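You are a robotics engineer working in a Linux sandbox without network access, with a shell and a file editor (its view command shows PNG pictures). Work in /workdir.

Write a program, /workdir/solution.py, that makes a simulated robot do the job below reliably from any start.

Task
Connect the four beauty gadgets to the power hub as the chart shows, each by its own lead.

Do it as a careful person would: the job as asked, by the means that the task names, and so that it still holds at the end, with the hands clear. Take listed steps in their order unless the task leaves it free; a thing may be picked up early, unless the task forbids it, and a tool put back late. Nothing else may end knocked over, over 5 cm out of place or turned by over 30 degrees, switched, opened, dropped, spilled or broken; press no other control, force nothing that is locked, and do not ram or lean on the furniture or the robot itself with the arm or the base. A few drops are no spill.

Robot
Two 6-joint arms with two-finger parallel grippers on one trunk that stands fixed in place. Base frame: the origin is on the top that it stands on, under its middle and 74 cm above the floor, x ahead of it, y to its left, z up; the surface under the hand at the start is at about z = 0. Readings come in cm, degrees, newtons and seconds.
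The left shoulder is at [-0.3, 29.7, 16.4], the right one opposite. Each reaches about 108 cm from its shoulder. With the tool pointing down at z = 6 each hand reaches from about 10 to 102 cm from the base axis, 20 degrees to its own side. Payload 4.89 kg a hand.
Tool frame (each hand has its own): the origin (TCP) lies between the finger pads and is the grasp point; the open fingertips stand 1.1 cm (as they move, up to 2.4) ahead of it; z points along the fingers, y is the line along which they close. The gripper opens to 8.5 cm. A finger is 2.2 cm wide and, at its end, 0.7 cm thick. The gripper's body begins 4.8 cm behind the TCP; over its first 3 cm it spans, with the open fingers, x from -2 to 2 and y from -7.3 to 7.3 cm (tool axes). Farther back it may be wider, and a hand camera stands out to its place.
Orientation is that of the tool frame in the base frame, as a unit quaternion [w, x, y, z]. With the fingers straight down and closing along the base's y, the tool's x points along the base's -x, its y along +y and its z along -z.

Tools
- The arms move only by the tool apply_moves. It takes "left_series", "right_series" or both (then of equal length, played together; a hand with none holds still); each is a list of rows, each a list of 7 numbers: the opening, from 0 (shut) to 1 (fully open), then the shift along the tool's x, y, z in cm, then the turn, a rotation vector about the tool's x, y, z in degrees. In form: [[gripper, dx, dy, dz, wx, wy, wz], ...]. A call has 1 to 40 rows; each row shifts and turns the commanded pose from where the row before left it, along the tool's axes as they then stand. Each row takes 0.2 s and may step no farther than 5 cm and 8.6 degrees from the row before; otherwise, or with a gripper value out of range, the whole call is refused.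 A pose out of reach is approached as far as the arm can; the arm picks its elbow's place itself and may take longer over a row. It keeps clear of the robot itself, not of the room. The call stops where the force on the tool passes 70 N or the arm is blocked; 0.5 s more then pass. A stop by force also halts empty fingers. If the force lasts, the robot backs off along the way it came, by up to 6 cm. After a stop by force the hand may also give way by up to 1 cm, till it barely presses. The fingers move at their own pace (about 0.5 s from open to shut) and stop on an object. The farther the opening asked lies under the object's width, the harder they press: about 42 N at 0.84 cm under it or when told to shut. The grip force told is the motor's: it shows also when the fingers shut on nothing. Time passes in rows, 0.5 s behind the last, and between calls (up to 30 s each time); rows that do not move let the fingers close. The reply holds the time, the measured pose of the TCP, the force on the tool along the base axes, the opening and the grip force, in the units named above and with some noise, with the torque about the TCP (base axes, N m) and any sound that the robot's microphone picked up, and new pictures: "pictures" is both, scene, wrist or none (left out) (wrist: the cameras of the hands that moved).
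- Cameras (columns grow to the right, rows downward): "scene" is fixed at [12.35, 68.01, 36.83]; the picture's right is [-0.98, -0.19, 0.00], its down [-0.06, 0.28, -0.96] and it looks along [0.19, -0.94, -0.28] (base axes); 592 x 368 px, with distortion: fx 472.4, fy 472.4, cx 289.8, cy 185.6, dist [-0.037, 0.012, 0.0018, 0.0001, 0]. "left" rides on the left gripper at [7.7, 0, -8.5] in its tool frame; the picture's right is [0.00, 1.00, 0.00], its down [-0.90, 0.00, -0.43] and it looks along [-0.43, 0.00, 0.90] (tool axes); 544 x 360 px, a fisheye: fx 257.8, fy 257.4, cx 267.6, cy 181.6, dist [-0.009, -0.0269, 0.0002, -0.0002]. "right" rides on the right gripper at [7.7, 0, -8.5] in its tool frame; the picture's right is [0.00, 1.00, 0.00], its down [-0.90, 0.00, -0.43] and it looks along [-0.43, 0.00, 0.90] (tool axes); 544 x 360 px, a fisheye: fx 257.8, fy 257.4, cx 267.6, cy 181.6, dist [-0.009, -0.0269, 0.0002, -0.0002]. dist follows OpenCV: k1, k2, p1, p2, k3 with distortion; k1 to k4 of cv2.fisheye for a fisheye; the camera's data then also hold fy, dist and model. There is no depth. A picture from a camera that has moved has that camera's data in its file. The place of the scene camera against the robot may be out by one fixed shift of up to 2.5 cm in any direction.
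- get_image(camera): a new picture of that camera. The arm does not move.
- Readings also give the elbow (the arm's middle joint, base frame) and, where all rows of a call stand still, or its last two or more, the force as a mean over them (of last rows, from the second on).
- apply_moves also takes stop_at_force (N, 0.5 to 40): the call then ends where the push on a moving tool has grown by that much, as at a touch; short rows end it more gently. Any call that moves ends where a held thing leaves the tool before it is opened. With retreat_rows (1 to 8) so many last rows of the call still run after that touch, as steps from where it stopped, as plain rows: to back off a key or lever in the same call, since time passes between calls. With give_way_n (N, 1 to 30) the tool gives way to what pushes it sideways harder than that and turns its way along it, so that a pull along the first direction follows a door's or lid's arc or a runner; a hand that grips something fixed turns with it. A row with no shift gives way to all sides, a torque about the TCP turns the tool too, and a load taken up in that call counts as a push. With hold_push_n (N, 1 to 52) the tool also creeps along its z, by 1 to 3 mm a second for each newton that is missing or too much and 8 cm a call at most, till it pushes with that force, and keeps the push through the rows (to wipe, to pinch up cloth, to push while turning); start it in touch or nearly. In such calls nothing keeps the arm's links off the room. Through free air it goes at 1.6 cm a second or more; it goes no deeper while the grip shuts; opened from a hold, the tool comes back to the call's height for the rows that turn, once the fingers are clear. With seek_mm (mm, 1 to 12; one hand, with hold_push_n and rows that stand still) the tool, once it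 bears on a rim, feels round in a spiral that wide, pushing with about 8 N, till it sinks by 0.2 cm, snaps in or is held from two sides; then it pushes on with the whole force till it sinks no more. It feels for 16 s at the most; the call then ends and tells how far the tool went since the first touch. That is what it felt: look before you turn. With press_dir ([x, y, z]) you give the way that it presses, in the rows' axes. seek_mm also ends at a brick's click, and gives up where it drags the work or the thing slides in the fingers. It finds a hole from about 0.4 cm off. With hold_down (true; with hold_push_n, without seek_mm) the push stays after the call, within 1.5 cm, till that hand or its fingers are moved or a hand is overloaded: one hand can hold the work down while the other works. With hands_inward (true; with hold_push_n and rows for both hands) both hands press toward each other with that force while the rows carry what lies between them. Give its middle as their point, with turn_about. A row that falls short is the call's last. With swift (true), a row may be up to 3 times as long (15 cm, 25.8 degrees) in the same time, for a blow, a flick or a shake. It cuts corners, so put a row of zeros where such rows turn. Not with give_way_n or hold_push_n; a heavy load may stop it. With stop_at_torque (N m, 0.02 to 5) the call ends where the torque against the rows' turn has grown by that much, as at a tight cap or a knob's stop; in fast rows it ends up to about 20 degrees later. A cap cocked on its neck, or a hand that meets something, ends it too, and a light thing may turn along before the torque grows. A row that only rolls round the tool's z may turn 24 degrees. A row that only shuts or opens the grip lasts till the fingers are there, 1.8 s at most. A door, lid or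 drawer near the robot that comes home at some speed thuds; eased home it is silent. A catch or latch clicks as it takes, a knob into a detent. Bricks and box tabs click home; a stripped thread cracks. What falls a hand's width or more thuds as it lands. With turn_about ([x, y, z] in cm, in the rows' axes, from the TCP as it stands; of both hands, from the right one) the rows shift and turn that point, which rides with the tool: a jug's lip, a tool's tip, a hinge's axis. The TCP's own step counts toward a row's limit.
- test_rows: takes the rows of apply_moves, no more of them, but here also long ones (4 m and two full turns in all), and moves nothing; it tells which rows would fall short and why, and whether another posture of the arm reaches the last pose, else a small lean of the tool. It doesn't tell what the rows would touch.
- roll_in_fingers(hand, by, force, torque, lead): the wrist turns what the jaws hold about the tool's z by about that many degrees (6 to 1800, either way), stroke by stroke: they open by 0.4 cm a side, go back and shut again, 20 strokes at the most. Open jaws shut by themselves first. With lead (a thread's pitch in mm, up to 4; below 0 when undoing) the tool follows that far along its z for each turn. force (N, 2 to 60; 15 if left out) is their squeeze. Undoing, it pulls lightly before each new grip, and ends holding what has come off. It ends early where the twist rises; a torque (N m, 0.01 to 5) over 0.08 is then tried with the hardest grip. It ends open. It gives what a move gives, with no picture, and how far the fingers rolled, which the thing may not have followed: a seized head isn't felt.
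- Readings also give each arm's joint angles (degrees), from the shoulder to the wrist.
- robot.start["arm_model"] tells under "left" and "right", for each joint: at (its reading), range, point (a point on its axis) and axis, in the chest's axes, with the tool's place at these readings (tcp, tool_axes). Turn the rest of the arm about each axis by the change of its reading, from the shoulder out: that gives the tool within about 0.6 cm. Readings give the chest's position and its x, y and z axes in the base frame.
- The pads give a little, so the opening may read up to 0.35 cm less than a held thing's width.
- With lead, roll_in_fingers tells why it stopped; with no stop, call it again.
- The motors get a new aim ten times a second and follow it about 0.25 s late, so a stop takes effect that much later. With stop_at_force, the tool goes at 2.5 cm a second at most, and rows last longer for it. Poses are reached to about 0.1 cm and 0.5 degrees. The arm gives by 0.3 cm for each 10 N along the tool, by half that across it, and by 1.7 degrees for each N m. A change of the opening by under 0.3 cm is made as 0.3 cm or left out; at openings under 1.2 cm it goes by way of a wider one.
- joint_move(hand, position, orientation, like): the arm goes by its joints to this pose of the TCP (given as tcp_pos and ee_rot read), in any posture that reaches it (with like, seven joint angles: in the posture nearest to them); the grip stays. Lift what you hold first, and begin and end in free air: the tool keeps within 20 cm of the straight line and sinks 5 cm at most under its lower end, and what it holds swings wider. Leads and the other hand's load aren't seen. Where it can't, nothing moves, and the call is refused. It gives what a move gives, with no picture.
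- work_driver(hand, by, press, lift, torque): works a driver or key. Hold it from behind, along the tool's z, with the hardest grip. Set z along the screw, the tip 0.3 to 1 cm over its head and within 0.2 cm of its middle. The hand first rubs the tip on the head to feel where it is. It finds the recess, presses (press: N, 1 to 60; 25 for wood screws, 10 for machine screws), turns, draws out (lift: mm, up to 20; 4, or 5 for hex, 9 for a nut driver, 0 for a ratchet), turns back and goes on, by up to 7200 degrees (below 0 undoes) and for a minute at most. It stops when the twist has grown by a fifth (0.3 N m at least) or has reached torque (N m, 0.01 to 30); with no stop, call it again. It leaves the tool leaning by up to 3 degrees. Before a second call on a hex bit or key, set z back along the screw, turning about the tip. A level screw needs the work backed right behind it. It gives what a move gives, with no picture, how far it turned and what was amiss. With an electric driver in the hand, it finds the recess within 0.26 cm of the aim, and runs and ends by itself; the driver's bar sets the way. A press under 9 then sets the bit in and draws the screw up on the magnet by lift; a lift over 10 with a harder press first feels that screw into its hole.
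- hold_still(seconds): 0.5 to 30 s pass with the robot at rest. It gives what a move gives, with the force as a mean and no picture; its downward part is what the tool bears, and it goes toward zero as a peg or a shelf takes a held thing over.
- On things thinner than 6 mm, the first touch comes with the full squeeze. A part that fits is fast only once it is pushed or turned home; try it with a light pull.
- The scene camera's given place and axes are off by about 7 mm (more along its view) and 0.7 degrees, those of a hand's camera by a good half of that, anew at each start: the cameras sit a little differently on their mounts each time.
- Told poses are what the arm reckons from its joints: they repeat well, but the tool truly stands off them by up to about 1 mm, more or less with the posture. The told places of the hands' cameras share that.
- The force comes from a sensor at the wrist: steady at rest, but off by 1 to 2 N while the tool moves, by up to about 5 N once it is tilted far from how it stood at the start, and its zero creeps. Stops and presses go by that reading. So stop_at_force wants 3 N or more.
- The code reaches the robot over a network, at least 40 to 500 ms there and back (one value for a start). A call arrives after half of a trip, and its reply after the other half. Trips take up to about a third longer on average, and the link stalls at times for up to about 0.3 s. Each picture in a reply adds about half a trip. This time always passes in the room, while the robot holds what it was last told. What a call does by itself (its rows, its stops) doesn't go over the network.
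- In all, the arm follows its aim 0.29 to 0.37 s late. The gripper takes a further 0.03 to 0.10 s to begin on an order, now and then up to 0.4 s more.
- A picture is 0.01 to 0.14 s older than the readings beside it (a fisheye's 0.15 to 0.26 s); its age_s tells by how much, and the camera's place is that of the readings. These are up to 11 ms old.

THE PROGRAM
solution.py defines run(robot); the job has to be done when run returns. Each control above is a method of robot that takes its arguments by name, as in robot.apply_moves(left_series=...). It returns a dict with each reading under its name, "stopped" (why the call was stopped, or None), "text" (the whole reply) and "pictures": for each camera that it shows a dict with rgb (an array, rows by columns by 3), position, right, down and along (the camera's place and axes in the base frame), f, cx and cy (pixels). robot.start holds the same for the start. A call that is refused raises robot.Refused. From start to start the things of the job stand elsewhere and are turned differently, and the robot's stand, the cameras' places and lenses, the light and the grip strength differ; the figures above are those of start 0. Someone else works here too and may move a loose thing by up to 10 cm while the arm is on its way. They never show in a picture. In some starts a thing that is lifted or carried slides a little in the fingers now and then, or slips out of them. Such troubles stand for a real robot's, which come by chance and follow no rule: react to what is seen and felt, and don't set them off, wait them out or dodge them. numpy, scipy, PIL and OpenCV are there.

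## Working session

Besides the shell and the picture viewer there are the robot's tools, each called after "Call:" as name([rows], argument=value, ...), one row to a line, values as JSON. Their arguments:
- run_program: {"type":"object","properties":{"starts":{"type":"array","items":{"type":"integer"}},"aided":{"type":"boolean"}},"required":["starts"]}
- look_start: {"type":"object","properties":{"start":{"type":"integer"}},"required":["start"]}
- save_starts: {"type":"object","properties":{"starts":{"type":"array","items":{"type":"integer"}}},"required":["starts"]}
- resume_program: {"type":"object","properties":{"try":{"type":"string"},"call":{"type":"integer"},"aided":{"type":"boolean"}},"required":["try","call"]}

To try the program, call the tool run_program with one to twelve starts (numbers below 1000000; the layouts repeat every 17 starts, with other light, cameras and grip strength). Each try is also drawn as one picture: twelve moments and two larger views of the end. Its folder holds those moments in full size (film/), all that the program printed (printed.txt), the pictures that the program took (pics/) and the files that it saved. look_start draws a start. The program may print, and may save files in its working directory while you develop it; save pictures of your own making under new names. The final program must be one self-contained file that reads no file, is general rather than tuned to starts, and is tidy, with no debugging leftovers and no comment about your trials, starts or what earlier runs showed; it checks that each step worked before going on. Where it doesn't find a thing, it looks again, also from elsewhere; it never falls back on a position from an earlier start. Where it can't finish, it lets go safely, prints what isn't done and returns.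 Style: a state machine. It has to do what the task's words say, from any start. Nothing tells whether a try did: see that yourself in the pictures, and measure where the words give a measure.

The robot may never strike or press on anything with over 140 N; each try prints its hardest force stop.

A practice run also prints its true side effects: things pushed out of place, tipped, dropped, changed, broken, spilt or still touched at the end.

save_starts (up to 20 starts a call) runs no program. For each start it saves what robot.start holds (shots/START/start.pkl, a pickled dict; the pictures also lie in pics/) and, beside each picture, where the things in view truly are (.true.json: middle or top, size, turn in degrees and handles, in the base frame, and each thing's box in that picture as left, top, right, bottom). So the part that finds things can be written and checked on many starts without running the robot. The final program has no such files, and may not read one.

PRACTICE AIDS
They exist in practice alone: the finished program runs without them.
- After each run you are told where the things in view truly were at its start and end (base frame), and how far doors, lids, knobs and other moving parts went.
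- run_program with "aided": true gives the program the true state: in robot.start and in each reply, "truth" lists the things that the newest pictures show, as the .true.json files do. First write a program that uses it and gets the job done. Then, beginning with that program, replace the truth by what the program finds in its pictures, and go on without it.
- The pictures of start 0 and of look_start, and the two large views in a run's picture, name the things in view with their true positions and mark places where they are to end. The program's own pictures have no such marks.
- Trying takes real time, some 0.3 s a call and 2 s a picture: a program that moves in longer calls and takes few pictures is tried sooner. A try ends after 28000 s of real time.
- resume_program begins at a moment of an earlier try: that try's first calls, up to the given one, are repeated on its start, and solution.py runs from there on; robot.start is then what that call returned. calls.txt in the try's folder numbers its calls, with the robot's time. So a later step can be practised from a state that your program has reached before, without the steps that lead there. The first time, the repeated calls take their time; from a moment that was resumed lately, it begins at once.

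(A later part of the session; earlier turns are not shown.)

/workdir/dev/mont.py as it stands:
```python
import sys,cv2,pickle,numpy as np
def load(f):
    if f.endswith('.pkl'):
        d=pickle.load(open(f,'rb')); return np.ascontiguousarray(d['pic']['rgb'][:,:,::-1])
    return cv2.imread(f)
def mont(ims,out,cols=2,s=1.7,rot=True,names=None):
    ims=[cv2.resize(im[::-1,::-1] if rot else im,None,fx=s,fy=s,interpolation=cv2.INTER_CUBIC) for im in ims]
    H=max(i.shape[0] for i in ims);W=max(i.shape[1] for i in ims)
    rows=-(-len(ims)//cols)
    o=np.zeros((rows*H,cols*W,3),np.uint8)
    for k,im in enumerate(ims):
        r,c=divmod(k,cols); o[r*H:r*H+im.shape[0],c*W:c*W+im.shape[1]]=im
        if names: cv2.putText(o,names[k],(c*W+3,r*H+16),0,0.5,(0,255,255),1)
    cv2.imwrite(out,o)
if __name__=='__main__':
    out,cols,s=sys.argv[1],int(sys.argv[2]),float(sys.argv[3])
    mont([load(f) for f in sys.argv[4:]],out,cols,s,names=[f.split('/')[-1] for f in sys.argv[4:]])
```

```bash
cd /workdir && cat src/25_cords.py src/30_devices.py src/40_hand.py
```

```text
# ---------------------------------------------------------------- following cords

STEP = 0.2


def resampled(line):
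    """A line of points, smoothed and evenly spaced."""
    line = ndimage.gaussian_filter1d(line, 2.5, axis=0, mode="nearest")
    run = np.append(0, np.cumsum(np.linalg.norm(np.diff(line, axis=0), axis=1)))
    return np.column_stack([np.interp(np.arange(0, run[-1] + 1e-6, STEP), run, column) for column in line.T])


def follow_cord(plan, colour, plugs):
    """The middle line of a lead from plug to plug, as far as the map shows it; None if it shows none."""
    own = blur(plan.masks[colour], 1.2)[::2, ::2]
    points = plan.points[::2, ::2]
    away = ndimage.distance_transform_edt(own < 0.3) * STEP
    near = (away < 1.0) | (away < 3.0) & (blur(plan.leads, 2.0)[::2, ::2] > 0.15)
    weight = own.copy()
    for plug in plugs:
        apart = np.linalg.norm((points - plug.at(-2.5))[..., :2], axis=-1)
        near, weight = near | (apart < 2.5), weight + 20 * (apart < 0.5)
    labels, count = ndimage.label(near)
    if not count:
        return None
    cells = labels == 1 + np.argmax(ndimage.sum(weight, labels, np.arange(1, count + 1)))
    number = np.cumsum(cells).reshape(cells.shape) - 1
    cost = 1 / (0.04 + own + 0.15 * plan.leads[::2, ::2])
    graph = sparse.csr_matrix((cells.sum(),) * 2)
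    for i, j in ((0, 1), (1, 0), (1, 1), (1, -1)):
        rows, columns = np.nonzero(cells & ndimage.shift(cells, (-i, -j), order=0))
        lengths = np.hypot(i, j) * (cost[rows, columns] + cost[rows + i, columns + j])
        graph += sparse.csr_matrix((lengths, (number[rows, columns], number[rows + i, columns + j])), graph.shape)
    places, sure = points[cells], own[cells] > 0.5

    def spread(start):
        return csgraph.dijkstra(graph, directed=False, indices=start, return_predecessors=True)

    apart = [np.linalg.norm((places - plug.at(-0.5))[:, :2], axis=1) for plug in plugs[:2]]
    ends = [int(np.argmin(gaps)) for gaps in apart if gaps.min() < 0.5]
    while len(ends) < 2:
        ends.append(int(np.argmax(spread(ends[0] if ends else int(np.argmax(sure)))[0] * sure)))
    far, before = spread(ends)
    halves = []
    for end, earlier in zip(ends, before):
        halves.append([int(np.argmax(far.min(0) * sure))])
        while halves[-1][-1] != end:
            halves[-1].append(earlier[halves[-1][-1]])
    return resampled(places[halves[0][::-1] + halves[1]])


def gap_between(line, other):
    return float(cdist(line[:, :2], other[:, :2]).min())


def crossings(plan, line, other):
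    """For each place where two cords cross: whether the first is on top there."""
    gaps = cdist(line[:, :2], other[:, :2])
    labels, count = ndimage.label(gaps < 0.3, np.ones((3, 3)))
    found = []
    for i, j in ndimage.minimum_position(gaps, labels, np.arange(1, count + 1)):
        colours = []
        for cord, k, apart in ((line, i, gaps.min(1)), (other, j, gaps.min(0))):
            clear = np.flatnonzero(apart > 0.7)
            clear = clear[np.argsort(np.abs(clear - k))[:14]]
            colours.append(np.median(np.log(plan.at(plan.tints, cord[clear]) + 0.05), 0))
        here = np.log(plan.at(plan.tints, (line[i:i + 1] + other[j:j + 1]) / 2)[0] + 0.05)
        found.append((line[i], float((here - colours[1]) @ (colours[0] - colours[1]) / np.sum((colours[0] - colours[1]) ** 2))))
    return found


# ---------------------------------------------------------------- finding devices and their ports

def hue_match(tints, model):
    """1 where the colour is the device's, 0 where it is not."""
    logs = np.log(tints + 0.02)
    gap = np.hypot(logs[..., 0] - logs[..., 1] - model.hue[0], logs[..., 2] - logs[..., 1] - model.hue[1])
    reach = 0.07 + 0.25 * np.hypot(*model.hue)
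    return np.clip(2 * (1.25 - gap / reach), 0, 1) * (tints[..., 1] > 0.3)


def on_face(middle, yaw, across, up):
    """Points on an upright face that is seen when looking toward `yaw`."""
    across, up = grid(np.asarray(across, float), np.asarray(up, float))
    return middle + across[..., None] * attitude(yaw)[:, 1] + up[..., None] * UP


def port_near(view, place, yaw, kind, reach=(0.3, 0.3), window=(1.1, 0.65)):
    """The dark opening nearest in shape to a port, within `reach` of a place on a face. Also its likeness."""
    step = 0.04
    across, up = (step * np.arange(-round(half / step), round(half / step) + 1) for half in np.add(reach, window))
    face = on_face(place, yaw, across, up)
    grey = view.tints(face).mean(-1)
    y, z = grid(*(step * np.arange(-round(half / step), round(half / step) + 1) for half in window))
    y, z = np.abs(y) / kind.socket_width * 2, np.abs(z) / kind.socket_height * 2
    shape = blur(((np.hypot(y, z) if kind is BARREL else np.maximum(y, z)) > 1).astype(np.float32), 2.0)
    likeness = cv2.matchTemplate(grey, shape, cv2.TM_CCOEFF_NORMED)
    i, j = np.unravel_index(np.argmax(likeness), likeness.shape)
    patch = np.s_[i:i + shape.shape[0], j:j + shape.shape[1]]
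    bright, dark = np.median(grey[patch][shape > 0.9]), np.median(grey[patch][shape < 0.4])
    weight = np.clip((bright - grey[patch]) / max(bright - dark, 1e-3) - 0.3, 1e-6, 0.4) * (shape < 0.97) + 1e-9
    middle = (face[patch] * weight[..., None]).sum((0, 1)) / weight.sum()
    return middle, float(likeness[i, j]) if dark < 0.8 * bright else 0.0


class Device:
    """The hub or a gadget: the middle of its face at port height, and the heading into that face."""

    def __init__(self, model, place, yaw):
        self.model, self.place, self.yaw = model, np.asarray(place, float), yaw

    def at(self, depth=0.0, across=0.0, height=PORT_HEIGHT):
        return self.place + attitude(self.yaw) @ [depth, across, height - PORT_HEIGHT]

    def port(self, number):
        return self.at(across=self.model.ports[number][0])

    def holds(self, points, margin):
        """Which points lie in the device, or within the margin of it."""
        depth, across, _ = np.moveaxis((points - self.place) @ attitude(self.yaw), -1, 0)
        top = np.where(depth > self.model.set_back - margin, self.model.height, BASE_HEIGHT)
        return ((depth > -margin) & (depth < BASE_DEPTH + margin)
                & (np.abs(across) < self.model.width / 2 + margin) & (points[..., 2] < top + margin))

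    def likeness(self, view):
        """How well the device's colour fills its face and ends at the face's borders."""
        half = self.model.width / 2
        inside = on_face(self.place, self.yaw, np.linspace(0.9 - half, half - 0.9, 15), (-2.0, -0.9, 0.8, 2.3))
        beside = on_face(self.place, self.yaw, (-half - 0.5, half + 0.5), (-1.5, -0.5, 0.5))
        below = on_face(self.place, self.yaw, np.linspace(1 - half, half - 1, 9), (-PORT_HEIGHT - 0.7,))
        if view.sees(inside).mean() < 0.6:
            return 0.0
        filled = hue_match(view.tints(inside), self.model)[view.sees(inside)].mean()
        return float(filled - 0.5 * hue_match(view.tints(beside), self.model).mean()
                     - hue_match(view.tints(below), self.model).mean())

    def squared_yaw(self, view):
        """The heading that makes the line where the face meets the table sharpest."""
        half, hue = self.model.width / 2 - 1.3, np.array(self.model.hue)
        across, ups = np.linspace(-half, half, 60), np.arange(-0.9, 0.9, 0.05) - PORT_HEIGHT
        yaws, sharpness = self.yaw + np.arange(-14, 14.1, 0.5), []
        for yaw in yaws:
            logs = np.log(view.tints(on_face(self.place, yaw, across, ups)) + 0.02)
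            own = np.clip((logs[..., ::2] - logs[..., 1:2]) @ hue / (hue @ hue), -0.5, 1.5).mean(0)
            sharpness.append(np.sum((own[3:] - own[:-3]) ** 2))
        weight = np.maximum(sharpness - np.percentile(sharpness, 75), 1e-9)
        return float(weight @ yaws / weight.sum())


def dark_spots(view):
    """Where small dark spots in the picture would be if they were ports."""
    grey = blur(view.rgb.mean(2), 0.7)
    contrast = 1 - grey / (cv2.morphologyEx(grey, cv2.MORPH_CLOSE, np.ones((13, 13), np.uint8)) + 1)
    count, _, stats, middles = cv2.connectedComponentsWithStats((contrast > 0.22).astype(np.uint8))
    small = (stats[:, cv2.CC_STAT_AREA] >= 4) & (stats[:, 2:4].max(1) < 30)
    spots = view.at_height(middles[small], PORT_HEIGHT)
    offset = spots - view.eye()
    return spots[view.sees(spots) & (offset[:, 0] > 10) & (np.linalg.norm(offset, axis=1) < 42)]


def find_device(views, model):
    """The device, if one of the views shows a free port in its face; else None."""
    best, best_score = None, 1.55
    for view in views:
        for spot in dark_spots(view):
            if hue_match(view.tints(on_face(spot, 0, (-1.4, -1.1, 1.1, 1.4), (-0.3, 0.3))), model).mean() < 0.5:
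                continue
            for across, kind in model.ports:
                port, likeness = port_near(view, spot, 0.0, kind)
                if likeness < 0.6:
                    continue
                port = view.at_height(view.project(port), PORT_HEIGHT)
                aslant = abs(yaw_of(port - view.eye())) / 250
                for yaw in range(-40, 41, 4):
                    device = Device(model, port - across * attitude(yaw)[:, 1], float(yaw))
                    score = likeness + device.likeness(view) - aslant - abs(yaw) / 400
                    if score > best_score:
                        best, best_score = (view, device, port, across), score
    if best is None:
        return None
    view, device, port, across = best
    for _ in range(2):
        device.yaw = device.squared_yaw(view)
        device.place = port - across * attitude(device.yaw)[:, 1]
    device.score = best_score
    return device


# ---------------------------------------------------------------- moving the hand

class Pose(namedtuple("Pose", "place yaw lean roll", defaults=(0.0,))):
    """A pose of the tool: the TCP, the heading, the fingers' lean toward it and the roll about it."""

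    def axes(self):
        return attitude(self.yaw, self.lean, self.roll) @ DOWN

    def shifted(self, by):
        return self._replace(place=self.place + by)

    def raised_to(self, height):
        return self.shifted(UP * (height - self.place[2]))


def fingertips_at(place, yaw, lean, roll=0.0):
    """The pose that puts the nearly shut fingertips at a place."""
    pose = Pose(np.asarray(place, float), yaw, lean, roll)
    return pose.shifted(-SHUT_TIP * pose.axes()[:, 2])


def hand_hull(opening):
    """Points on the outside of the fingers, the gripper's body, the camera and the wrist (tool frame)."""
    half = opening / 2
    side = [(x, half + y, z) for x in (-1.1, 1.1) for y, z in ((0, 2.4), (0.8, 2.4), (1.3, 1.0), (1.3, -0.5))]
    side += [(x, y, z) for x in (-2, 2) for y, z in ((half + 2.3, -1.3), (half / 2 + 4.4, -3.4), (7, -5.3), (7, -7.5))]
    points = side + [(x, -y, z) for x, y, z in side]
    points += [(7.7 + x, y, -8.5 + z) for x in (-2, 2.5) for y in (-2.5, 2.5) for z in (-2.5, 1.5)]
    return np.vstack([points] + [np.roll(ring(z, radius), -1, 1) for z, radius in ((-8, 4), (-13, 4), (-19, 5))])


class Hand:
    """One hand, moved through poses in the base frame. It keeps track of the pose that it was last told."""

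    def __init__(self, robot, side):
        self.robot, self.side, self.reply = robot, side, robot.start
        self.camera = Camera(robot.start, side)
        self.place, self.axes = self.measured()
        self.yaw, self.opening = 0.0, FULL_OPENING
        self.snaps = 0

    def measured(self):
        return np.array(self.reply[self.side + "_tcp_pos"], float), axes_of(self.reply[self.side + "_ee_rot"])

    def force(self):
        return np.array(self.reply.get(self.side + "_mean force", self.reply[self.side + "_wrist_force"]), float)

    def width(self):
        return float(self.reply[self.side + "_width"])

    def pose(self):
        yaw, pitch, roll = Rotation.from_matrix(self.axes @ DOWN).as_euler("ZYX", degrees=True)
        return Pose(self.place, self.yaw + wrap(yaw - self.yaw), -pitch, roll)

    def path(self, goals, step, turn):
        poses, last = [], self.pose()
        for goal in goals:
            swing = np.abs(np.subtract(goal[1:], last[1:])).sum()
            count = int(max(1, np.ceil(np.linalg.norm(goal.place - last.place) / step), np.ceil(swing / turn)))
            for share in np.arange(1, count + 1) / count:
                poses.append(Pose(*(a + share * (b - a) for a, b in zip(last, goal))))
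            last = goal
        return poses

    def rows(self, poses):
        rows, place, axes = [], self.place, self.axes
        for pose in poses:
            change = np.append((pose.place - place) @ axes, np.degrees(rotvec_of(axes.T @ pose.axes())))
            rows.append([self.opening / FULL_OPENING] + change.round(5).tolist())
            place, axes = pose.place, pose.axes()
        return rows

    def reaches(self, *goals):
        rows = self.rows(self.path(goals, 60.0, 90.0))
        return "every row is in reach" in self.robot.test_rows(**{self.side + "_series": rows})["text"]

    def move(self, *goals, opening=None, step=4.0, turn=8.0, rest=0, loaded=False, **options):
        """Goes through the poses and rests there for some rows. False if it was stopped or fell short."""
        if opening is not None:
            self.opening = float(np.clip(opening, 0, FULL_OPENING))
        poses = self.path(goals, step, turn)
        poses += [poses[-1] if poses else self.pose()] * rest
        pictures = options.pop("pictures", "none")
        while poses:
            now, poses = poses[:40], poses[40:]
            self.reply = self.robot.apply_moves(**{self.side + "_series": self.rows(now)}, **options,
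                                                pictures="none" if poses else pictures)
            text = self.reply["text"]
            self.snaps += any(line.startswith("heard") and "snap" in line for line in text.splitlines())
            trace("call", self.reply["stopped"], [l for l in text.splitlines() if not l.startswith(("time_s", "left", "right", "chest", "stop"))]) if self.reply["stopped"] or "leant" in text or "reach" in text or "heard" in text and "heard: snap\n" not in text + "\n" else 0  #DBG
            place, axes = self.measured()
            if self.reply["stopped"] or "out of reach" in text:
                self.yaw = min(now, key=lambda pose: np.linalg.norm(pose.axes() - axes)).yaw
                self.place, self.axes = place, axes
                return False
            self.place, self.axes, self.yaw = now[-1].place, now[-1].axes(), now[-1].yaw
            if not loaded:
                self.place = self.place + 0.3 * (place - self.place)
                self.axes = self.axes @ turned(0.3 * rotvec_of(self.axes.T @ axes))
        return True

    def grip(self, opening):
        self.move(opening=opening, rest=2, loaded=True)
        return self.width()

    def look(self, *goals, **options):
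        """Moves, comes to rest and takes a picture."""
        self.move(*goals, rest=2, pictures="wrist", **options)
        pictures = self.reply.get("pictures") or {}
        if self.side not in pictures or self.reply["stopped"]:
            pictures = self.robot.get_image(camera=self.side)["pictures"]
        view = View(pictures[self.side], self.camera, self.width())
        keep(view)  #DBG
        return view

    def camera_at(self, place, lean):
        """The pose with the heading straight ahead that puts the camera at a place."""
        pose = Pose(np.asarray(place, float), 0.0, lean)
        return pose.shifted(-pose.axes() @ self.camera.told_place)


def tool_pose_at(robot, side, angles):
    """The TCP and the tool's quaternion at given joint angles."""
    model = robot.start["arm_model"][side]
    axes, shift = np.eye(3), np.array(robot.start["chest position"], float)
    for angle, at, axis, point in zip(angles, model["at"], model["axis"], np.array(model["point"])):
        turn = turned(np.radians(angle - at) * np.array(axis))
        shift, axes = shift + axes @ (point - turn @ point), axes @ turn
    quaternion = Rotation.from_matrix(axes @ np.array(model["tool_axes"]).T).as_quat()
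    return (shift + axes @ model["tcp"]).tolist(), np.roll(quaternion, 1).tolist()
```

```bash
cd /workdir && cat src/50_job.py; cat dev/exp1.py; cat dev/build.py
```

```text
# ---------------------------------------------------------------- the job

LEAN = 15.0            # degrees, of the fingers while they hold a plug
HOLD_AT = -1.45        # cm from the front of a plug's body: where the fingertips hold it
SIDE_GAP = 0.45        # cm between each open finger and the plug
CARRY_HEIGHT = 5.5     # cm, of the fingertips
MOST_PUSH = 55.0       # N
STIFFNESS = 26.0       # N/cm, of the arm behind a plug
MOST_TRIES = 7         # for each end of a lead
PARKED = [15.0, -5.0, 0.0, 45.0, 100.0, 90.0, 0.0]
SEARCH = ((0, 0), (0, 0.13), (0, -0.13), (0.13, 0), (-0.13, 0), (0, 0.28), (0, -0.28))
# Ways to hold a plug (turn, lean, roll). Only the first serves for plugging in, the others for moving it.
HOLDS = ((0, LEAN, 0), (0, -10, 0), (0, LEAN, 25), (0, LEAN, -25),
         (180, 0, 0), (180, 25, 0), (180, 0, 25), (180, 0, -25), (0, 35, 0), (0, -30, 0))


class End:
    """One end of a connection: a port and the lead that belongs in it."""

    def __init__(self, colour, model, number):
        self.colour, self.model, self.number = colour, model, number
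        self.kind = model.ports[number][1]
        self.seated = None
        self.tries = 0

    def __str__(self):
        port = f"port {self.number + 1} of the " if self.model is HUB else "the "
        return f"the {self.colour} lead in {port}{self.model.name}"


def clutter(plan, plug, along):
    """How much cord lies where the open fingers would stand, at this place along the plug (0 to 1)."""
    half = plug.kind.width / 2
    xs, ys = grid(along + np.arange(-1.3, 1.31, CELL), np.arange(-1, 1.01, 0.05) * (half + SIDE_GAP + 0.85))
    points = plug.place + np.stack([xs, ys, 0 * xs], -1) @ attitude(plug.yaw()).T
    own = plan.at(plan.masks[plug.colour], points)
    foreign = plan.at(plan.leads, points) - own
    return float(np.mean(foreign * (np.abs(ys) > half - 0.2) + own * (np.abs(ys) > half + 0.4)))


def way_in(plug):
    """How far ahead of their hold the fingers can come down clear of all cords; None if nowhere."""
    for shift in sorted(np.arange(-6, 5.1, 0.5), key=lambda shift: abs(shift + 0.4) if shift else 0):
        if clutter(plug.plan, plug, HOLD_AT + shift) < 0.008:
            return float(shift)
    return None


def hand_yaw(yaw):
    """The heading within the wrist's range."""
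    return (yaw + 235) % 360 - 235


class Job:
    """The state machine. Each state is a method that returns the next state, or None at the end."""

    def __init__(self, robot):
        self.robot, self.hand = robot, Hand(robot, "left")
        self.ends = [End(colour, *port) for number, (colour, gadget) in enumerate(CHART)
                     for port in ((HUB, number), (gadget, 0))]
        self.devices, self.loose, self.plans = {}, [], []
        self.end = self.plug = self.hold = self.held = self.taken_at = None
        self.pokes, self.port_lost = 0, False

    def run(self):
        state = self.make_room
        while state is not None:
            state = state()
        self.finish()

    # ---- where things are

    def front(self):
        return self.devices[HUB].place[0]

    def port(self, end):
        return self.devices[end.model].port(end.number)

    def open_ends(self, colour=None):
        return [end for end in self.ends if end.seated is None and colour in (None, end.colour)]

    def other_end(self, end):
        return next(other for other in self.ends if other.colour == end.colour and other is not end)

    def is_clear(self, pose, opening):
        """Whether the hand keeps off the devices and the plugs in them."""
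        points = pose.place + hand_hull(opening) @ pose.axes().T
        seated = [end.seated.at(along) for end in self.ends if end.seated for along in (-1, -2, -3)]
        return not (any(device.holds(points, 0.25).any() for device in self.devices.values())
                    or any(np.linalg.norm(points - place, axis=1).min() < 1.3 for place in seated))

    def look_from(self, pose):
        """Lifts the empty hand clear of the cords, opens it and takes a picture from a pose."""
        now = self.hand.pose()
        if now.place[2] < 9:
            self.hand.move(now.raised_to(10.0))
        return self.hand.look(pose, opening=FULL_OPENING)

    def look_down(self, x, y, height):
        """A map of the table around a place."""
        view = self.look_from(self.hand.camera_at([min(x, self.front() - 11), y, height], -15.0))
        return Plan(view, view.eye(), 0.65 * height + 3, self.front() - 0.3)

    def loose_plugs(self, plans, colour):
        """The plugs of a lead that lie on the table, each as the map shows it that has it most in the middle."""
        kinds = {end.kind for end in self.open_ends(colour)}
        plugs = []
        for plan in plans if kinds else ():
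            seated = [plan.view.at_height(plan.view.project(end.seated.at(along)), 0.5)
                      for end in self.ends if end.seated and end.colour == colour for along in (0, -1, -2, -3)]
            plugs += [plug for plug in plugs_in(plan, colour, kinds)
                      if plug.sureness > 0.15 and all(np.linalg.norm(plug.middle() - place) > 1.3 for place in seated)]
        best = []
        for plug in sorted(plugs, key=lambda p: 0.02 * np.linalg.norm((p.place - p.plan.view.eye())[:2]) - p.sureness):
            if all(np.linalg.norm(plug.middle() - other.middle()) > 1.3 + (other.plan is not plug.plan) for other in best):
                best.append(plug)
        return best[:len(self.open_ends(colour))]

    def still_seated(self, end, plans):
        """Whether a map's picture shows the plug where it went home."""
        for plan in plans:
            if plan.view.sees(np.array([end.seated.at(0, side) for side in (-1, 1)])).all():
                plug = end.seated.copy().refine([plan.view], SEATED)
                trace("   seated", str(end), plug.fit, plug.place - end.seated.place, plug.yaw()) if plug.fit < 0.5 or np.linalg.norm(plug.place - end.seated.place) > 0.35 else 0  #DBG
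                if plug.fit > 0.3 and np.linalg.norm(plug.place - end.seated.place) < 0.6:
                    return True
        return False

    # ---- states: getting ready

    def make_room(self):
        """Takes the right arm up and out of the way: the left one reaches everything."""
        right = Hand(self.robot, "right")
        self.hand.move(Pose(np.array([32.0, 10.0, 32.0]), 0.0, 0.0))
        right.move(Pose(np.array([42.0, right.place[1], 45.0]), 0.0, 0.0))
        position, orientation = tool_pose_at(self.robot, "right", PARKED)
        self.robot.joint_move(hand="right", position=position, orientation=orientation, like=PARKED)
        return self.calibrate

    def calibrate(self):
        views = [self.look_from(self.hand.camera_at([24.0, y, 31.0], -15.0)) for y in (10.0, -10.0, -28.0)]
        misfit = calibrate(views)
        learn_table_colour(views)
        trace("calibrate", misfit, self.hand.camera.error)  #DBG
        return self.find_devices

    def find_devices(self):
        views = [self.look_from(Pose(np.array([28.0, y, 15.0]), 0.0, 22.0)) for y in (-34.0, -14.0, 8.0)]
        for model in MODELS:
            device = find_device(views, model)
            trace(model.name, device and (device.place.round(2).tolist(), round(device.yaw, 1), round(device.score, 2)))  #DBG
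            if device:
                self.devices[model] = device
        self.port_lost = False
        return self.survey if HUB in self.devices else None

    def survey(self):
        """Checks the plugs that are in, and finds the loose ones."""
        ys = self.devices[HUB].place[1] + np.array([19.0, 0.0, -19.0])
        self.plans = [self.look_down(self.front() - 17, y, 31.0) for y in ys[::1 if self.hand.place[1] > ys[1] else -1]]
        for end in self.ends:
            if end.seated and not self.still_seated(end, self.plans):
                if not self.still_seated(end, [self.look_down(self.front(), end.seated.place[1], 22.0)]):
                    trace("UNSEATED", str(end))  #DBG
                    end.seated, self.port_lost = None, True
        if self.port_lost:
            return self.find_devices
        self.loose = [plug for colour, _ in CHART for plug in self.loose_plugs(self.plans, colour)]
        trace("loose", *[f"{p.colour[:3]}{p.kind.name[-1]}({p.place[0]:.0f},{p.place[1]:.0f},{p.yaw():.0f})s{p.sureness:.1f}w{way_in(p)}" for p in self.loose])  #DBG
        return self.choose

    def trouble(self, end, plug):
        """How unwelcome it is to take this plug to this port next."""
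        way, other = way_in(plug), self.other_end(end)
        cost = 15 * end.tries + (25 if way is None else 6 if way else 0) + 10 * (1 - plug.sureness)
        cost += 40 * (plug.kind is not end.kind)
        if other.model not in self.devices:
            return cost + 100
        port, other_port = self.port(end), self.port(other)
        if other.seated is None:
            cost += 15
            for mate in (p for p in self.loose if p.colour == plug.colour and p is not plug):
                side = np.sign(plug.place[1] - mate.place[1])
                crossing = side * (port[1] - mate.place[1]) < 2 or side * (port[1] - other_port[1]) < 0
                cost += crossing * (6 if end.kind is BARREL else 20) + 6 * (way_in(mate) != 0)
                cost += 0.5 * max(0.0, np.linalg.norm(mate.place - port) - 22)
        loop = (port + other_port) / 2 - [5, 0, 0]
        covered = [p for p in self.loose if p.colour != end.colour
                   and np.linalg.norm((p.middle() - loop)[:2]) < abs(port[1] - other_port[1]) / 2 + 3]
        return cost + 4 * len(covered)

    def choose(self):
        choices = [(end, plug) for end in self.open_ends() for plug in self.loose
                   if end.model in self.devices and end.tries < MOST_TRIES and plug.colour == end.colour]
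        if not choices:
            return None
        self.end, self.plug = min(choices, key=lambda choice: self.trouble(*choice))
        self.end.tries += 1
        trace("==", str(self.end), "try", self.end.tries)  #DBG
        return self.inspect

    # ---- states: taking a plug

    def holding(self, plug, hold, height):
        """The pose for a hold of the plug, with the lowest corner of the fingertips at a height."""
        turn, lean, roll = hold
        dip = FINGER_HALF_WIDTH * abs(np.sin(np.radians(lean))) + 2.2 * abs(np.sin(np.radians(roll)))
        return fingertips_at(plug.at(HOLD_AT) * [1, 1, 0] + UP * (height + dip), hand_yaw(plug.yaw() + turn), lean, roll)

    def inspect(self):
        """Looks at the chosen plug from straight above, picks a hold, and looks again from over that hold."""
        was, kind = self.plug.middle(), self.end.kind
        plugs = self.loose_plugs([self.look_down(was[0] - 2, was[1], 22.0)], self.end.colour)
        plugs = [plug for plug in plugs if np.linalg.norm(plug.middle() - was) < 2.5]
        if not plugs:
            trace("GONE")  #DBG
            return self.survey
        plug = self.plug = plugs[0]
        if plug.kind is not kind:
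            trace("OTHER KIND")  #DBG
            self.end = self.other_end(self.end)
        opening = plug.kind.width + 2 * SIDE_GAP
        for self.hold in HOLDS:
            poses = [self.holding(plug, self.hold, height) for height in (5.2, 0.1)]
            if all(self.is_clear(pose, opening) for pose in poses) and self.hand.reaches(*poses):
                break
        else:
            trace("NO HOLD")  #DBG
            return self.survey
        view = self.hand.look(poses[0].shifted(2 * UP), poses[0], opening=opening)
        plug.refine([plug.plan.view, view], PROPPED)
        trace("plug", plug.place, "ypr", Rotation.from_matrix(plug.axes).as_euler("ZYX", degrees=True).round().tolist(), "fit", plug.fit, "way", way_in(plug), self.hold if self.hold != HOLDS[0] else "")  #DBG
        return self.grasp if plug.fit > 0.35 else self.survey

    def grasp(self):
        """Comes down where no cord lies, slides along the plug to the hold, and shuts the fingers."""
        hand, plug = self.hand, self.plug
        raised = plug.middle()[2] - plug.kind.height / 2
        if raised < 0.18 and abs(plug.pitch()) < 6:
            plug.place, plug.axes = plug.place * [1, 1, 0] + UP * plug.kind.height / 2, attitude(plug.yaw())
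        hold = self.holding(plug, self.hold, 0.13 + max(0.0, raised - 0.5))
        down = self.holding(plug, self.hold, 0.13).shifted(heading(plug.yaw()) * (way_in(plug) or 0.0))
        if not self.is_clear(down, hand.opening):
            down = hold
        hand.move(down.raised_to(hand.place[2]), down.shifted(2 * UP), step=2.5)
        landed = hand.move(down, hold, step=0.5, rest=1, stop_at_force=8)
        width = hand.grip(0.0)
        place, axes = hand.measured()
        self.taken_at = hand.pose()
        lying = attitude(self.taken_at.yaw - self.hold[0], plug.pitch())
        self.held = Plug(plug.colour, plug.kind, (plug.place - place) @ axes * [1, 0, 1], axes.T @ lying)
        trace("grasp", landed, "width", width, "held", self.held.place)  #DBG
        if abs(width - plug.kind.width + 0.03) < 0.14:
            return self.carry if self.hold == HOLDS[0] else self.put_down
        if abs(width - plug.kind.height) < 0.14:
            return self.put_down
        hand.grip(plug.kind.width + 2 * SIDE_GAP)
        return self.survey

    def lift(self):
        """Draws the held plug back from under any cord and lifts it."""
        start = self.hand.pose()
        back = -heading(self.held_plug().yaw())
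        if not self.is_clear(start.shifted(1.5 * back), self.hand.width()):
            back = 0 * back
        lifted = start.shifted(1.5 * back + UP * CARRY_HEIGHT)
        self.hand.move(start.shifted(1.5 * back + 0.6 * UP), lifted, step=1.5)
        if abs(start.yaw) > 30 and start.place[0] > self.front() - 10:
            self.hand.move(lifted.shifted([self.front() - 10 - start.place[0], 0, 0]), step=2.0)

    def free_place(self):
        """The place near the port where a plug and the fingers around it would have most room."""
        port = self.port(self.end)
        xs, ys = grid(np.arange(-4.5, 3.1, 0.3), np.arange(-2.4, 2.5, 0.3))
        room = np.stack([xs, ys, 0 * xs], -1)

        def cost(place):
            plan = min(self.plans, key=lambda plan: abs(plan.view.eye()[1] - place[1]))
            others = plan.leads - plan.masks[self.end.colour]
            return 150 * plan.at(others, place + room).mean() + np.linalg.norm(place - port * [1, 1, 0] + [9, 0, 0])

        return min((port * [1, 1, 0] + [x, y, 0] for x in range(-15, -6) for y in range(-6, 7)), key=cost)

    def put_down(self):
        """Lays the held plug on a free place, pointing at the devices; one that is held on edge is tipped over."""
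        hand, taken = self.hand, self.taken_at
        if hand.place[2] < taken.place[2] + 1:
            self.lift()
        else:
            hand.move(hand.pose().shifted([-2.5, 0, 0]), hand.pose().shifted([-4, 0, 3]), step=1.5)
        yaw = 0.0 if self.hold[0] == 0 else -140.0 if taken.yaw < 0 else 100.0
        on_edge = hand.width() < self.held.kind.width - 0.25
        roll, height = ((-1) ** self.end.tries * 40.0, 1.9) if on_edge else (taken.roll, 0.6 + abs(taken.roll) / 25)
        goal = fingertips_at(self.free_place() + UP * height, yaw, taken.lean, roll)
        trace("PUT DOWN", goal.place, "on edge", on_edge)  #DBG
        hand.move(goal.raised_to(hand.place[2]), step=2.0)
        hand.move(goal, step=0.5, stop_at_force=6)
        hand.grip(self.held.kind.width + 1.2)
        hand.move(hand.pose().shifted(-4 * hand.axes[:, 2]), step=1.5)
        self.held = None
        return self.survey

    # ---- states: plugging in

    def held_plug(self):
        place, axes = self.hand.measured()
        return Plug(self.held.colour, self.held.kind, place + axes @ self.held.place, axes @ self.held.axes)

    def before_port(self, gap, across=0.0, up=0.0):
        """The tool's pose with the plug level and its tip this far in front of its port."""
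        yaw = self.devices[self.end.model].yaw
        place = self.port(self.end) + attitude(yaw) @ [-gap - self.held.kind.tip, across, up]
        pose = Pose(place, yaw, float(np.degrees(np.arctan2(self.held.axes[2, 0], -self.held.axes[0, 0]))))
        return pose.shifted(-pose.axes() @ self.held.place)

    def depth(self):
        """How far the held plug's tip is behind the device's face."""
        yaw = self.devices[self.end.model].yaw
        return float((self.held_plug().at(self.held.kind.tip) - self.port(self.end)) @ heading(yaw))

    def carry(self):
        self.lift()
        over = self.before_port(3.0).raised_to(self.hand.place[2])
        self.pokes = 0
        return self.align if self.hand.move(over, step=2.0, stop_at_force=9) else self.put_down

    def align(self):
        """Holds the plug before its port, and sees in one picture how it sits in the fingers and where the port is."""
        hand, end, device = self.hand, self.end, self.devices[self.end.model]
        view = hand.look(self.before_port(1.1), step=0.7)
        if hand.width() < end.kind.height - 0.3:
            trace("DROPPED", hand.width())  #DBG
            hand.grip(2.0)
            return self.survey
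        thought = self.held_plug()
        plug = thought.copy()
        plug.in_hand = True
        plug.refine([view], IN_HAND, (0.6, 0.35, 0.2))
        shift = plug.at(end.kind.tip) - thought.at(end.kind.tip)
        window = (end.kind.width / 2 - 0.05, end.kind.socket_height / 2 + 0.25)
        port, likeness = port_near(view, self.port(end), device.yaw, end.kind, (0.35, 0.8), window)
        port = view.at_height(view.project(port), PORT_HEIGHT)
        trace("align w", hand.width(), "mid", (plug.middle() - thought.middle())[2], "tip", shift[2], "pitch", plug.pitch(), "fit", plug.fit, "port", port[:2], (port - self.port(end))[:2], likeness)  #DBG
        if likeness < 0.55:
            self.port_lost = True
            return self.put_down
        device.place = device.place + port - self.port(end)
        if plug.fit < 0.3 or abs(shift[2]) > 0.6 or abs(hand.width() - end.kind.width) > 0.2:
            return self.put_down
        if abs(plug.middle()[2] - thought.middle()[2]) > 0.16:
            self.held.place = (plug.place - view.tcp) @ view.axes * [1, 0, 1]
            self.held.axes = view.axes.T @ plug.axes
        return self.insert

    def insert(self):
        """Pushes the plug in, step by step and giving way sideways, until it snaps home."""
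        hand, end = self.hand, self.end
        into = heading(self.devices[end.model].yaw)
        ready = self.before_port(0.35, *SEARCH[self.pokes])
        hand.move(ready, step=0.5, rest=1)
        aim, snaps, home = ready.shifted(into * 0.75), hand.snaps, False
        log = []  #DBG
        for _ in range(14):
            hand.move(aim, step=0.25, rest=2, loaded=True)
            push = -float(hand.force() @ into)
            log.append(f"{self.depth():.2f}/{push:.0f}" + "!" * (hand.snaps > snaps))  #DBG
            if home or push > MOST_PUSH - 3 or push > 22 and self.depth() < 0.25 and hand.snaps == snaps:
                break
            home = hand.snaps > snaps
            aim = aim.shifted(into * min(0.4, (MOST_PUSH - push) / STIFFNESS) + (hand.force() + push * into) / 70)
        trace("  push", self.pokes, *log, (self.held_plug().at(end.kind.tip) - self.port(end))[1:], hand.force()[1:])  #DBG
        if hand.snaps > snaps:
            return self.release
        self.pokes += 1
        hand.move(self.before_port(0.6, *SEARCH[self.pokes - 1]), step=0.5)
        return self.align if self.pokes < len(SEARCH) else self.put_down

    def release(self):
        hand, end = self.hand, self.end
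        end.seated, self.held = self.held_plug(), None
        hand.move(hand.pose()._replace(place=hand.measured()[0]), step=0.5, rest=1, loaded=True)
        hand.grip(end.kind.width + 0.8)
        hand.move(hand.pose().shifted(-3 * hand.axes[:, 2]), step=1.0)
        return self.survey

    def finish(self):
        for end in self.open_ends():
            print("Not done:", end)


def run(robot):
    Job(robot).run()

KINDS={'red':[BARREL],'black':[BARREL],'blue':[USB_A,USB_C],'yellow':[USB_A,USB_C]}
class Exp(Job):
    def look_all(self):
        f=self.front(); ys=np.maximum(self.devices[HUB].place[1]+np.arange(30,-31,-15),-42)
        self.views=[self.look_from(self.hand.camera_at([f-16,y,33],-17)) for y in ys[::1 if self.hand.place[1]>ys[2] else -1]]
    def tr(self,c,extra=[]):
        plan=Plan(self.views+extra,(2,-52),(self.front()-.3,40))
        ps=[p for p in sorted(plugs_in(plan,c,KINDS[c]),key=lambda p:-p.sureness)[:2] if p.sureness>.15]
        return plan,ps,follow_cord(plan,c,ps)
    def transfer(self,c,goal,gyaw,shots=False):
        hand=self.hand
        plan,ps,line=self.tr(c); B=line[len(line)//2]
        v=self.look_from(hand.camera_at([B[0]+3,B[1],22],-17))
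        plan,ps,line=self.tr(c,[v]); other=plan.leads-plan.masks[c]
        for i in sorted(range(30,len(line)-30),key=lambda i:abs(i-len(line)//2)):
            t=yaw_of(line[i+4]-line[i-4]); xs,ys=grid(np.arange(-1.3,1.31,.1),np.arange(-1.7,1.71,.1))
            if plan.at(other,line[i]+np.stack([xs,ys,0*xs],-1)@attitude(t).T).mean()<.005: break
        B=line[i]*[1,1,0]; M=(line[15]+line[-16])/2*[1,1,0]; u=yaw_of(M-B); R=np.linalg.norm(M-B)
        G=np.array([*goal,0.])
        def arc(M,u,yaw,lean):
            return [fingertips_at(M-heading(u)*R*np.cos(a)+UP*(0.13+1.1*abs(np.sin(np.radians(lean)))+R*np.sin(a)*k),yaw,lean) for a,k in zip(np.radians([0,15,30,45,60,75,90]),(1,.95,.95,1,1.05,1.15,1.55))]
        for turn,lean in [(a,l) for l in (0,15,-15) for a in (0,180)]:
            yaw=wrap(t+turn); up=arc(M,u,yaw,lean); dn=arc(G,gyaw,yaw+wrap(gyaw-u),lean)[::-1]
            if abs(yaw)<135 and yaw<110 and hand.reaches(up[0].shifted(8*UP),up[0],up[3],up[-1],dn[0],dn[3],dn[-1]): break
        else: print('no reach',c); return
        hand.move(up[0].shifted(8*UP),up[0].shifted(2*UP),opening=1.6)
        ok=hand.move(up[0],step=.5,stop_at_force=8); w=hand.grip(0)
        print(c,'B',B.round(1),i,len(line),'yaw',round(yaw),lean,'ok',ok,'w',w,'R',round(R,1))
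        hand.move(*up[1:],step=2); print(' F',hand.force().round(1),hand.width())
        if shots: self.robot.get_image(camera='scene')
        hand.move(dn[0],step=2,rest=3)
        if shots: self.robot.get_image(camera='scene')
        hand.move(*dn[1:-1],dn[-1].shifted(.4*UP),step=1.5); print(' F',hand.force().round(1),hand.width())
        hand.grip(1.8)
        self.look_all(); plan,ps,line=self.tr(c); print('  ->',[(p.middle().round(1).tolist(),round(p.yaw())) for p in ps],line[len(line)//2].round(1))
def run(robot):
    j=Exp(robot); j.make_room(); j.calibrate(); j.find_devices(); j.look_all(); f=j.front(); y=j.devices[HUB].place[1]
    j.transfer('blue',(f-8,y+35),0,True)
    j.transfer('red',(f-10,y+16),0,True)
    j.transfer('black',(f-10,y+3),0,True)
    j.transfer('blue',(f-12,y-22),0)
import glob,sys
s=''.join(open(f).read() for f in sorted(glob.glob('/workdir/src/*.py')))
if 'final' in sys.argv: s=''.join(l for l in s.splitlines(True) if not l.rstrip().endswith('#DBG'))
open('/workdir/solution.py','w').write(s); compile(s,'s','exec'); print(len(s.splitlines()),'lines')
```

```bash
cd /workdir && ls view shots | head -80; cat dev/lib.py dev/vm.py dev/t13.py dev/t15.py; ls runs/012_start5 runs/012_start5/film; cat runs/012_start5/printed.txt runs/012_start7/printed.txt
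```

```text
shots:
0
1
10
11
12
13
14
15
16
2
3
4
5
6
7
8
9

view:
a.png
b.png
left0.png
left1.png
m.png
m2.png
o.png
right0.png
right1.png
s11.png
s12.png
s2.png
s4.png
scene0.png
scene1.png
import glob,pickle,json,sys,re
for _f in sorted(glob.glob('/workdir/src/*.py')): exec(compile(open(_f).read(),_f,'exec'))
DATA=sorted(glob.glob('/workdir/runs/00[89]_start*'))
def start_no(d): return int(re.search(r'start(\d+)',d).group(1))
def mount_of(d):
    return Camera(pickle.load(open(f'/workdir/shots/{start_no(d)%17}/start.pkl','rb')),'left')
def loadv(d,n,m):
    p=pickle.load(open(f'{d}/{n}.pkl','rb')); return View(p['pic'],m,p['last']['left_width'])
def truth(d): return pickle.load(open(d+'/truth.pkl','rb'))
def bgr(a): return np.clip(a,0,255).astype(np.uint8)[:,:,::-1].copy()

def setup(d):
    m=mount_of(d); vs=[loadv(d,f'top{i}',m) for i in range(3)]; calibrate(vs); learn_table_colour(vs); return m,vs
def true_plugs(d):
    out=[]
    for t in truth(d):
        if 'plug' in t['name']:
            k={1.2:BARREL,1.8:USB_A,1.4:USB_C}[t['size'][0]]
            out.append((t['name'].split()[0],k,np.array(t['centre']),t['yaw']+90,t['tilt']))
    return out
def V(run,n):
    d=pickle.load(open(f'{run}/v{n:03d}.pkl','rb')); v=View.__new__(View); v.__dict__.update(d)
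    c=Camera.__new__(Camera); c.__dict__.update(d['camera']); v.camera=c; v.rgb=v.rgb.astype(np.float32); return v
import sys,pickle,numpy as np
sys.path.insert(0,'/workdir/dev')
from mont import mont
# vm.py cols scale run:n,n,n run:n ...
ims=[];names=[]
for a in sys.argv[3:]:
    r,ns=a.split(':')
    import glob; r=glob.glob(f'/workdir/runs/{r}')[0]
    for n in ns.split(','):
        f=sorted(glob.glob(r+'/v*.pkl'))[-1] if n=='e' else f'{r}/v{int(n):03d}.pkl'
        ims.append(np.ascontiguousarray(pickle.load(open(f,'rb'))['rgb'][:,:,::-1])); names.append(r.split('/')[-1]+' '+f[-7:-4])
mont(ims,'/workdir/view/m.png',int(sys.argv[1]),float(sys.argv[2]),names=names)
import sys; sys.path.insert(0,'/workdir/dev')
from lib import *
from mont import mont
import time,itertools
KINDS={'red':[BARREL],'black':[BARREL],'blue':[USB_A,USB_C],'yellow':[USB_A,USB_C]}
def draw(plan,cords,s=0.6):
    im=bgr(plan.tints*np.array([170,140,100]))
    for c,l in cords.items():
        if l is None: continue
        px=((l[:,1::-1]-plan.low[::-1])/CELL).round().astype(np.int32)
        cv2.polylines(im,[px],False,(255,255,255),1); cv2.circle(im,tuple(map(int,px[len(px)//2])),7,(0,255,0),2)
    return cv2.resize(im,None,fx=s,fy=s,interpolation=cv2.INTER_AREA)
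if __name__=='__main__':
    ims=[];names=[]
    for d in DATA:
        m,vs=setup(d); t=time.time()
        plan=Plan(vs,(2,-52),(42.2 if start_no(d)%17!=11 else 37.2,32))
        cords={}
        for c in KINDS:
            ps=sorted(plugs_in(plan,c,KINDS[c]),key=lambda p:-p.sureness)[:2]
            cords[c]=follow_cord(plan,c,[p for p in ps if p.sureness>0.15])
        out=[f"{a[:3]}/{b[:3]}@{p[0]:.0f},{p[1]:.0f}:{v:.2f}" for a,b in itertools.combinations(cords,2) for p,v in crossings(plan,cords[a],cords[b])]
        print(start_no(d)%17,[round(len(l)*STEP) for l in cords.values()],*out,f'{time.time()-t:.1f}s')
        ims.append(draw(plan,cords)); names.append(str(start_no(d)%17))
    mont(ims,'/workdir/view/m.png',3,1.0,names=names)
import sys; sys.path.insert(0,'/workdir/dev')
from t13 import *
ims=[]
for d in DATA:
    m,vs=setup(d)
    plan=Plan(vs,(2,-52),(42.2 if start_no(d)%17!=11 else 37.2,32)); tp=true_plugs(d); row=[]
    for c in KINDS:
        ps=sorted(plugs_in(plan,c,KINDS[c]),key=lambda p:-p.sureness)
        for p in ps:
            t=[t for t in tp if t[0]==c and np.linalg.norm((t[2]-p.at(-1.3))[:2])<0.8 and abs(wrap(t[3]-p.yaw()))<10]
            row.append(f"{c[:3]}{'' if t else '!FALSE'}{'' if not t or t[0][1] is p.kind else '?'}{p.sureness:.1f}")
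    print(start_no(d)%17,*row)
    im=np.full(plan.tints.shape,200,np.uint8)
    for c,col in (('red',(0,0,255)),('blue',(255,0,0)),('yellow',(0,190,255)),('black',(0,0,0))): im[plan.masks[c]>0]=col
    ims.append(im)
mont([ims[i] for i in (4,5,7,11)],'/workdir/view/m.png',2,0.9)
runs/012_start5:
calls.txt
film
film.png
log.txt
pics
printed.txt
solution.py
v001.pkl
v002.pkl
v003.pkl
v004.pkl
v005.pkl
v006.pkl
v007.pkl
v008.pkl
v009.pkl
v010.pkl
v011.pkl
v012.pkl
v013.pkl
v014.pkl
v015.pkl
v016.pkl
v017.pkl
v018.pkl
v019.pkl
v020.pkl
v021.pkl
v022.pkl
v023.pkl
v024.pkl
v025.pkl
v026.pkl
v027.pkl
v028.pkl
v029.pkl
v030.pkl

runs/012_start5/film:
00_0s.png
01_18s.png
02_30s.png
03_51s.png
04_61s.png
05_74s.png
06_95s.png
07_98s.png
08_117s.png
09_137s.png
10_150s.png
11_171s.png
blue B [8.8 5.2 0. ] 100 200 yaw 72 15 ok True w 0.07 R 14.7
 F [-0.4  0.5 -0.5] 0.07
 F [-0.1  0.4  0.9] 0.07
  -> [([32.4, 24.5, 0.5], 15), ([33.2, 28.2, 0.5], -21)] [17.6 26.9  0.5]
red B [17.6  0.4  0. ] 99 199 yaw -104 0 ok True w 0.12 R 15.2
 F [ 0.2  0.1 -0.2] 0.07
 F [0.2 0.  0.8] 0.07
  -> [([33.3, 11.3, 0.6], -6), ([32.7, 3.3, 0.6], 11)] [15.9  7.4  0.5]
black B [ 14.4 -23.    0. ] 101 203 yaw 86 -15 ok True w 0.21 R 15.2
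 F [-0.6 -0.7 -0.9] 0.21
 F [ 0.1 -0.9 -0.1] 0.21
  -> [([34.2, -8.5, 0.6], 5), ([32.0, -1.8, 0.6], -13)] [16.2 -5.9  0.5]
no reach blue
blue B [19.3  2.1  0. ] 99 199 yaw -64 -15 ok True w 0.07 R 14.7
 F [-1.2 -0.7 -0.1] 0.03
 F [-1.1 -0.7  1. ] 0.03
  -> [([33.8, 23.4, 0.5], 15), ([34.2, 28.0, 0.5], -19)] [17.9 26.7  0.5]
red B [16.6 -7.3  0. ] 99 199 yaw -83 0 ok True w 0.2 R 15.2
 F [-0.5 -0.1 -0.3] 0.17
 F [-0.3  0.5  0.5] 0.07
  -> [([33.1, 11.2, 0.6], -12), ([32.8, 3.7, 0.6], 14)] [16.1  7.3  0.5]
black B [ 20.9 -23.    0. ] 100 200 yaw 64 0 ok True w 0.27 R 14.9
 F [ 0.1 -0.2 -0.1] 0.27
 F [ 0.  -0.2  0.2] 0.27
  -> [([33.7, -2.7, 0.6], -13), ([33.8, -10.0, 0.6], 6)] [17.  -5.7  0.5]
no reach blue
```

View /workdir/start0/pics/000_scene.png

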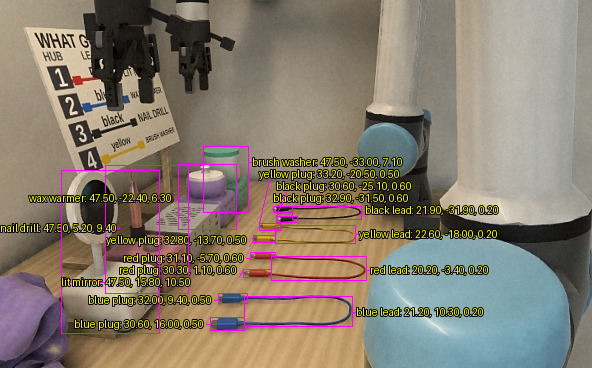

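```bash
cd /workdir && python3 dev/t13.py && cat dev/mont.py
```

```text
0 [40, 40, 40, 40] 0.6s
1 [40, 41, 40, 40] 0.6s
2 [40, 40, 40, 40] 0.6s
3 [40, 40, 40, 40] red/yel@20,-11:1.09 0.6s
4 [40, 40, 40, 40] red/blu@23,-0:0.91 0.6s
5 [40, 40, 40, 40] red/blu@18,0:0.10 bla/yel@16,-20:1.16 bla/yel@21,-20:-0.03 0.6s
6 [40, 40, 41, 40] 0.5s
7 [41, 40, 40, 40] bla/yel@21,-27:0.82 bla/yel@29,-24:0.15 0.6s
8 [40, 40, 40, 40] red/blu@17,5:0.31 0.6s
9 [40, 40, 40, 40] red/yel@21,-6:-0.07 0.6s
10 [40, 40, 40, 40] red/yel@21,-9:0.11 red/yel@25,-10:0.04 0.6s
11 [40, 40, 11, 40] bla/yel@23,-26:0.05 bla/yel@16,-30:1.23 0.6s
12 [40, 40, 40, 40] 0.6s
13 [40, 40, 40, 40] 0.6s
14 [40, 41, 40, 40] bla/yel@20,-21:1.03 0.6s
import sys,cv2,pickle,numpy as np
def load(f):
    if f.endswith('.pkl'):
        d=pickle.load(open(f,'rb')); return np.ascontiguousarray(d['pic']['rgb'][:,:,::-1])
    return cv2.imread(f)
def mont(ims,out,cols=2,s=1.7,rot=True,names=None):
    ims=[cv2.resize(im[::-1,::-1] if rot else im,None,fx=s,fy=s,interpolation=cv2.INTER_CUBIC) for im in ims]
    H=max(i.shape[0] for i in ims);W=max(i.shape[1] for i in ims)
    rows=-(-len(ims)//cols)
    o=np.zeros((rows*H,cols*W,3),np.uint8)
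    for k,im in enumerate(ims):
        r,c=divmod(k,cols); o[r*H:r*H+im.shape[0],c*W:c*W+im.shape[1]]=im
        if names: cv2.putText(o,names[k],(c*W+3,r*H+16),0,0.5,(0,255,255),1)
    cv2.imwrite(out,o)
if __name__=='__main__':
    out,cols,s=sys.argv[1],int(sys.argv[2]),float(sys.argv[3])
    mont([load(f) for f in sys.argv[4:]],out,cols,s,names=[f.split('/')[-1] for f in sys.argv[4:]])
```

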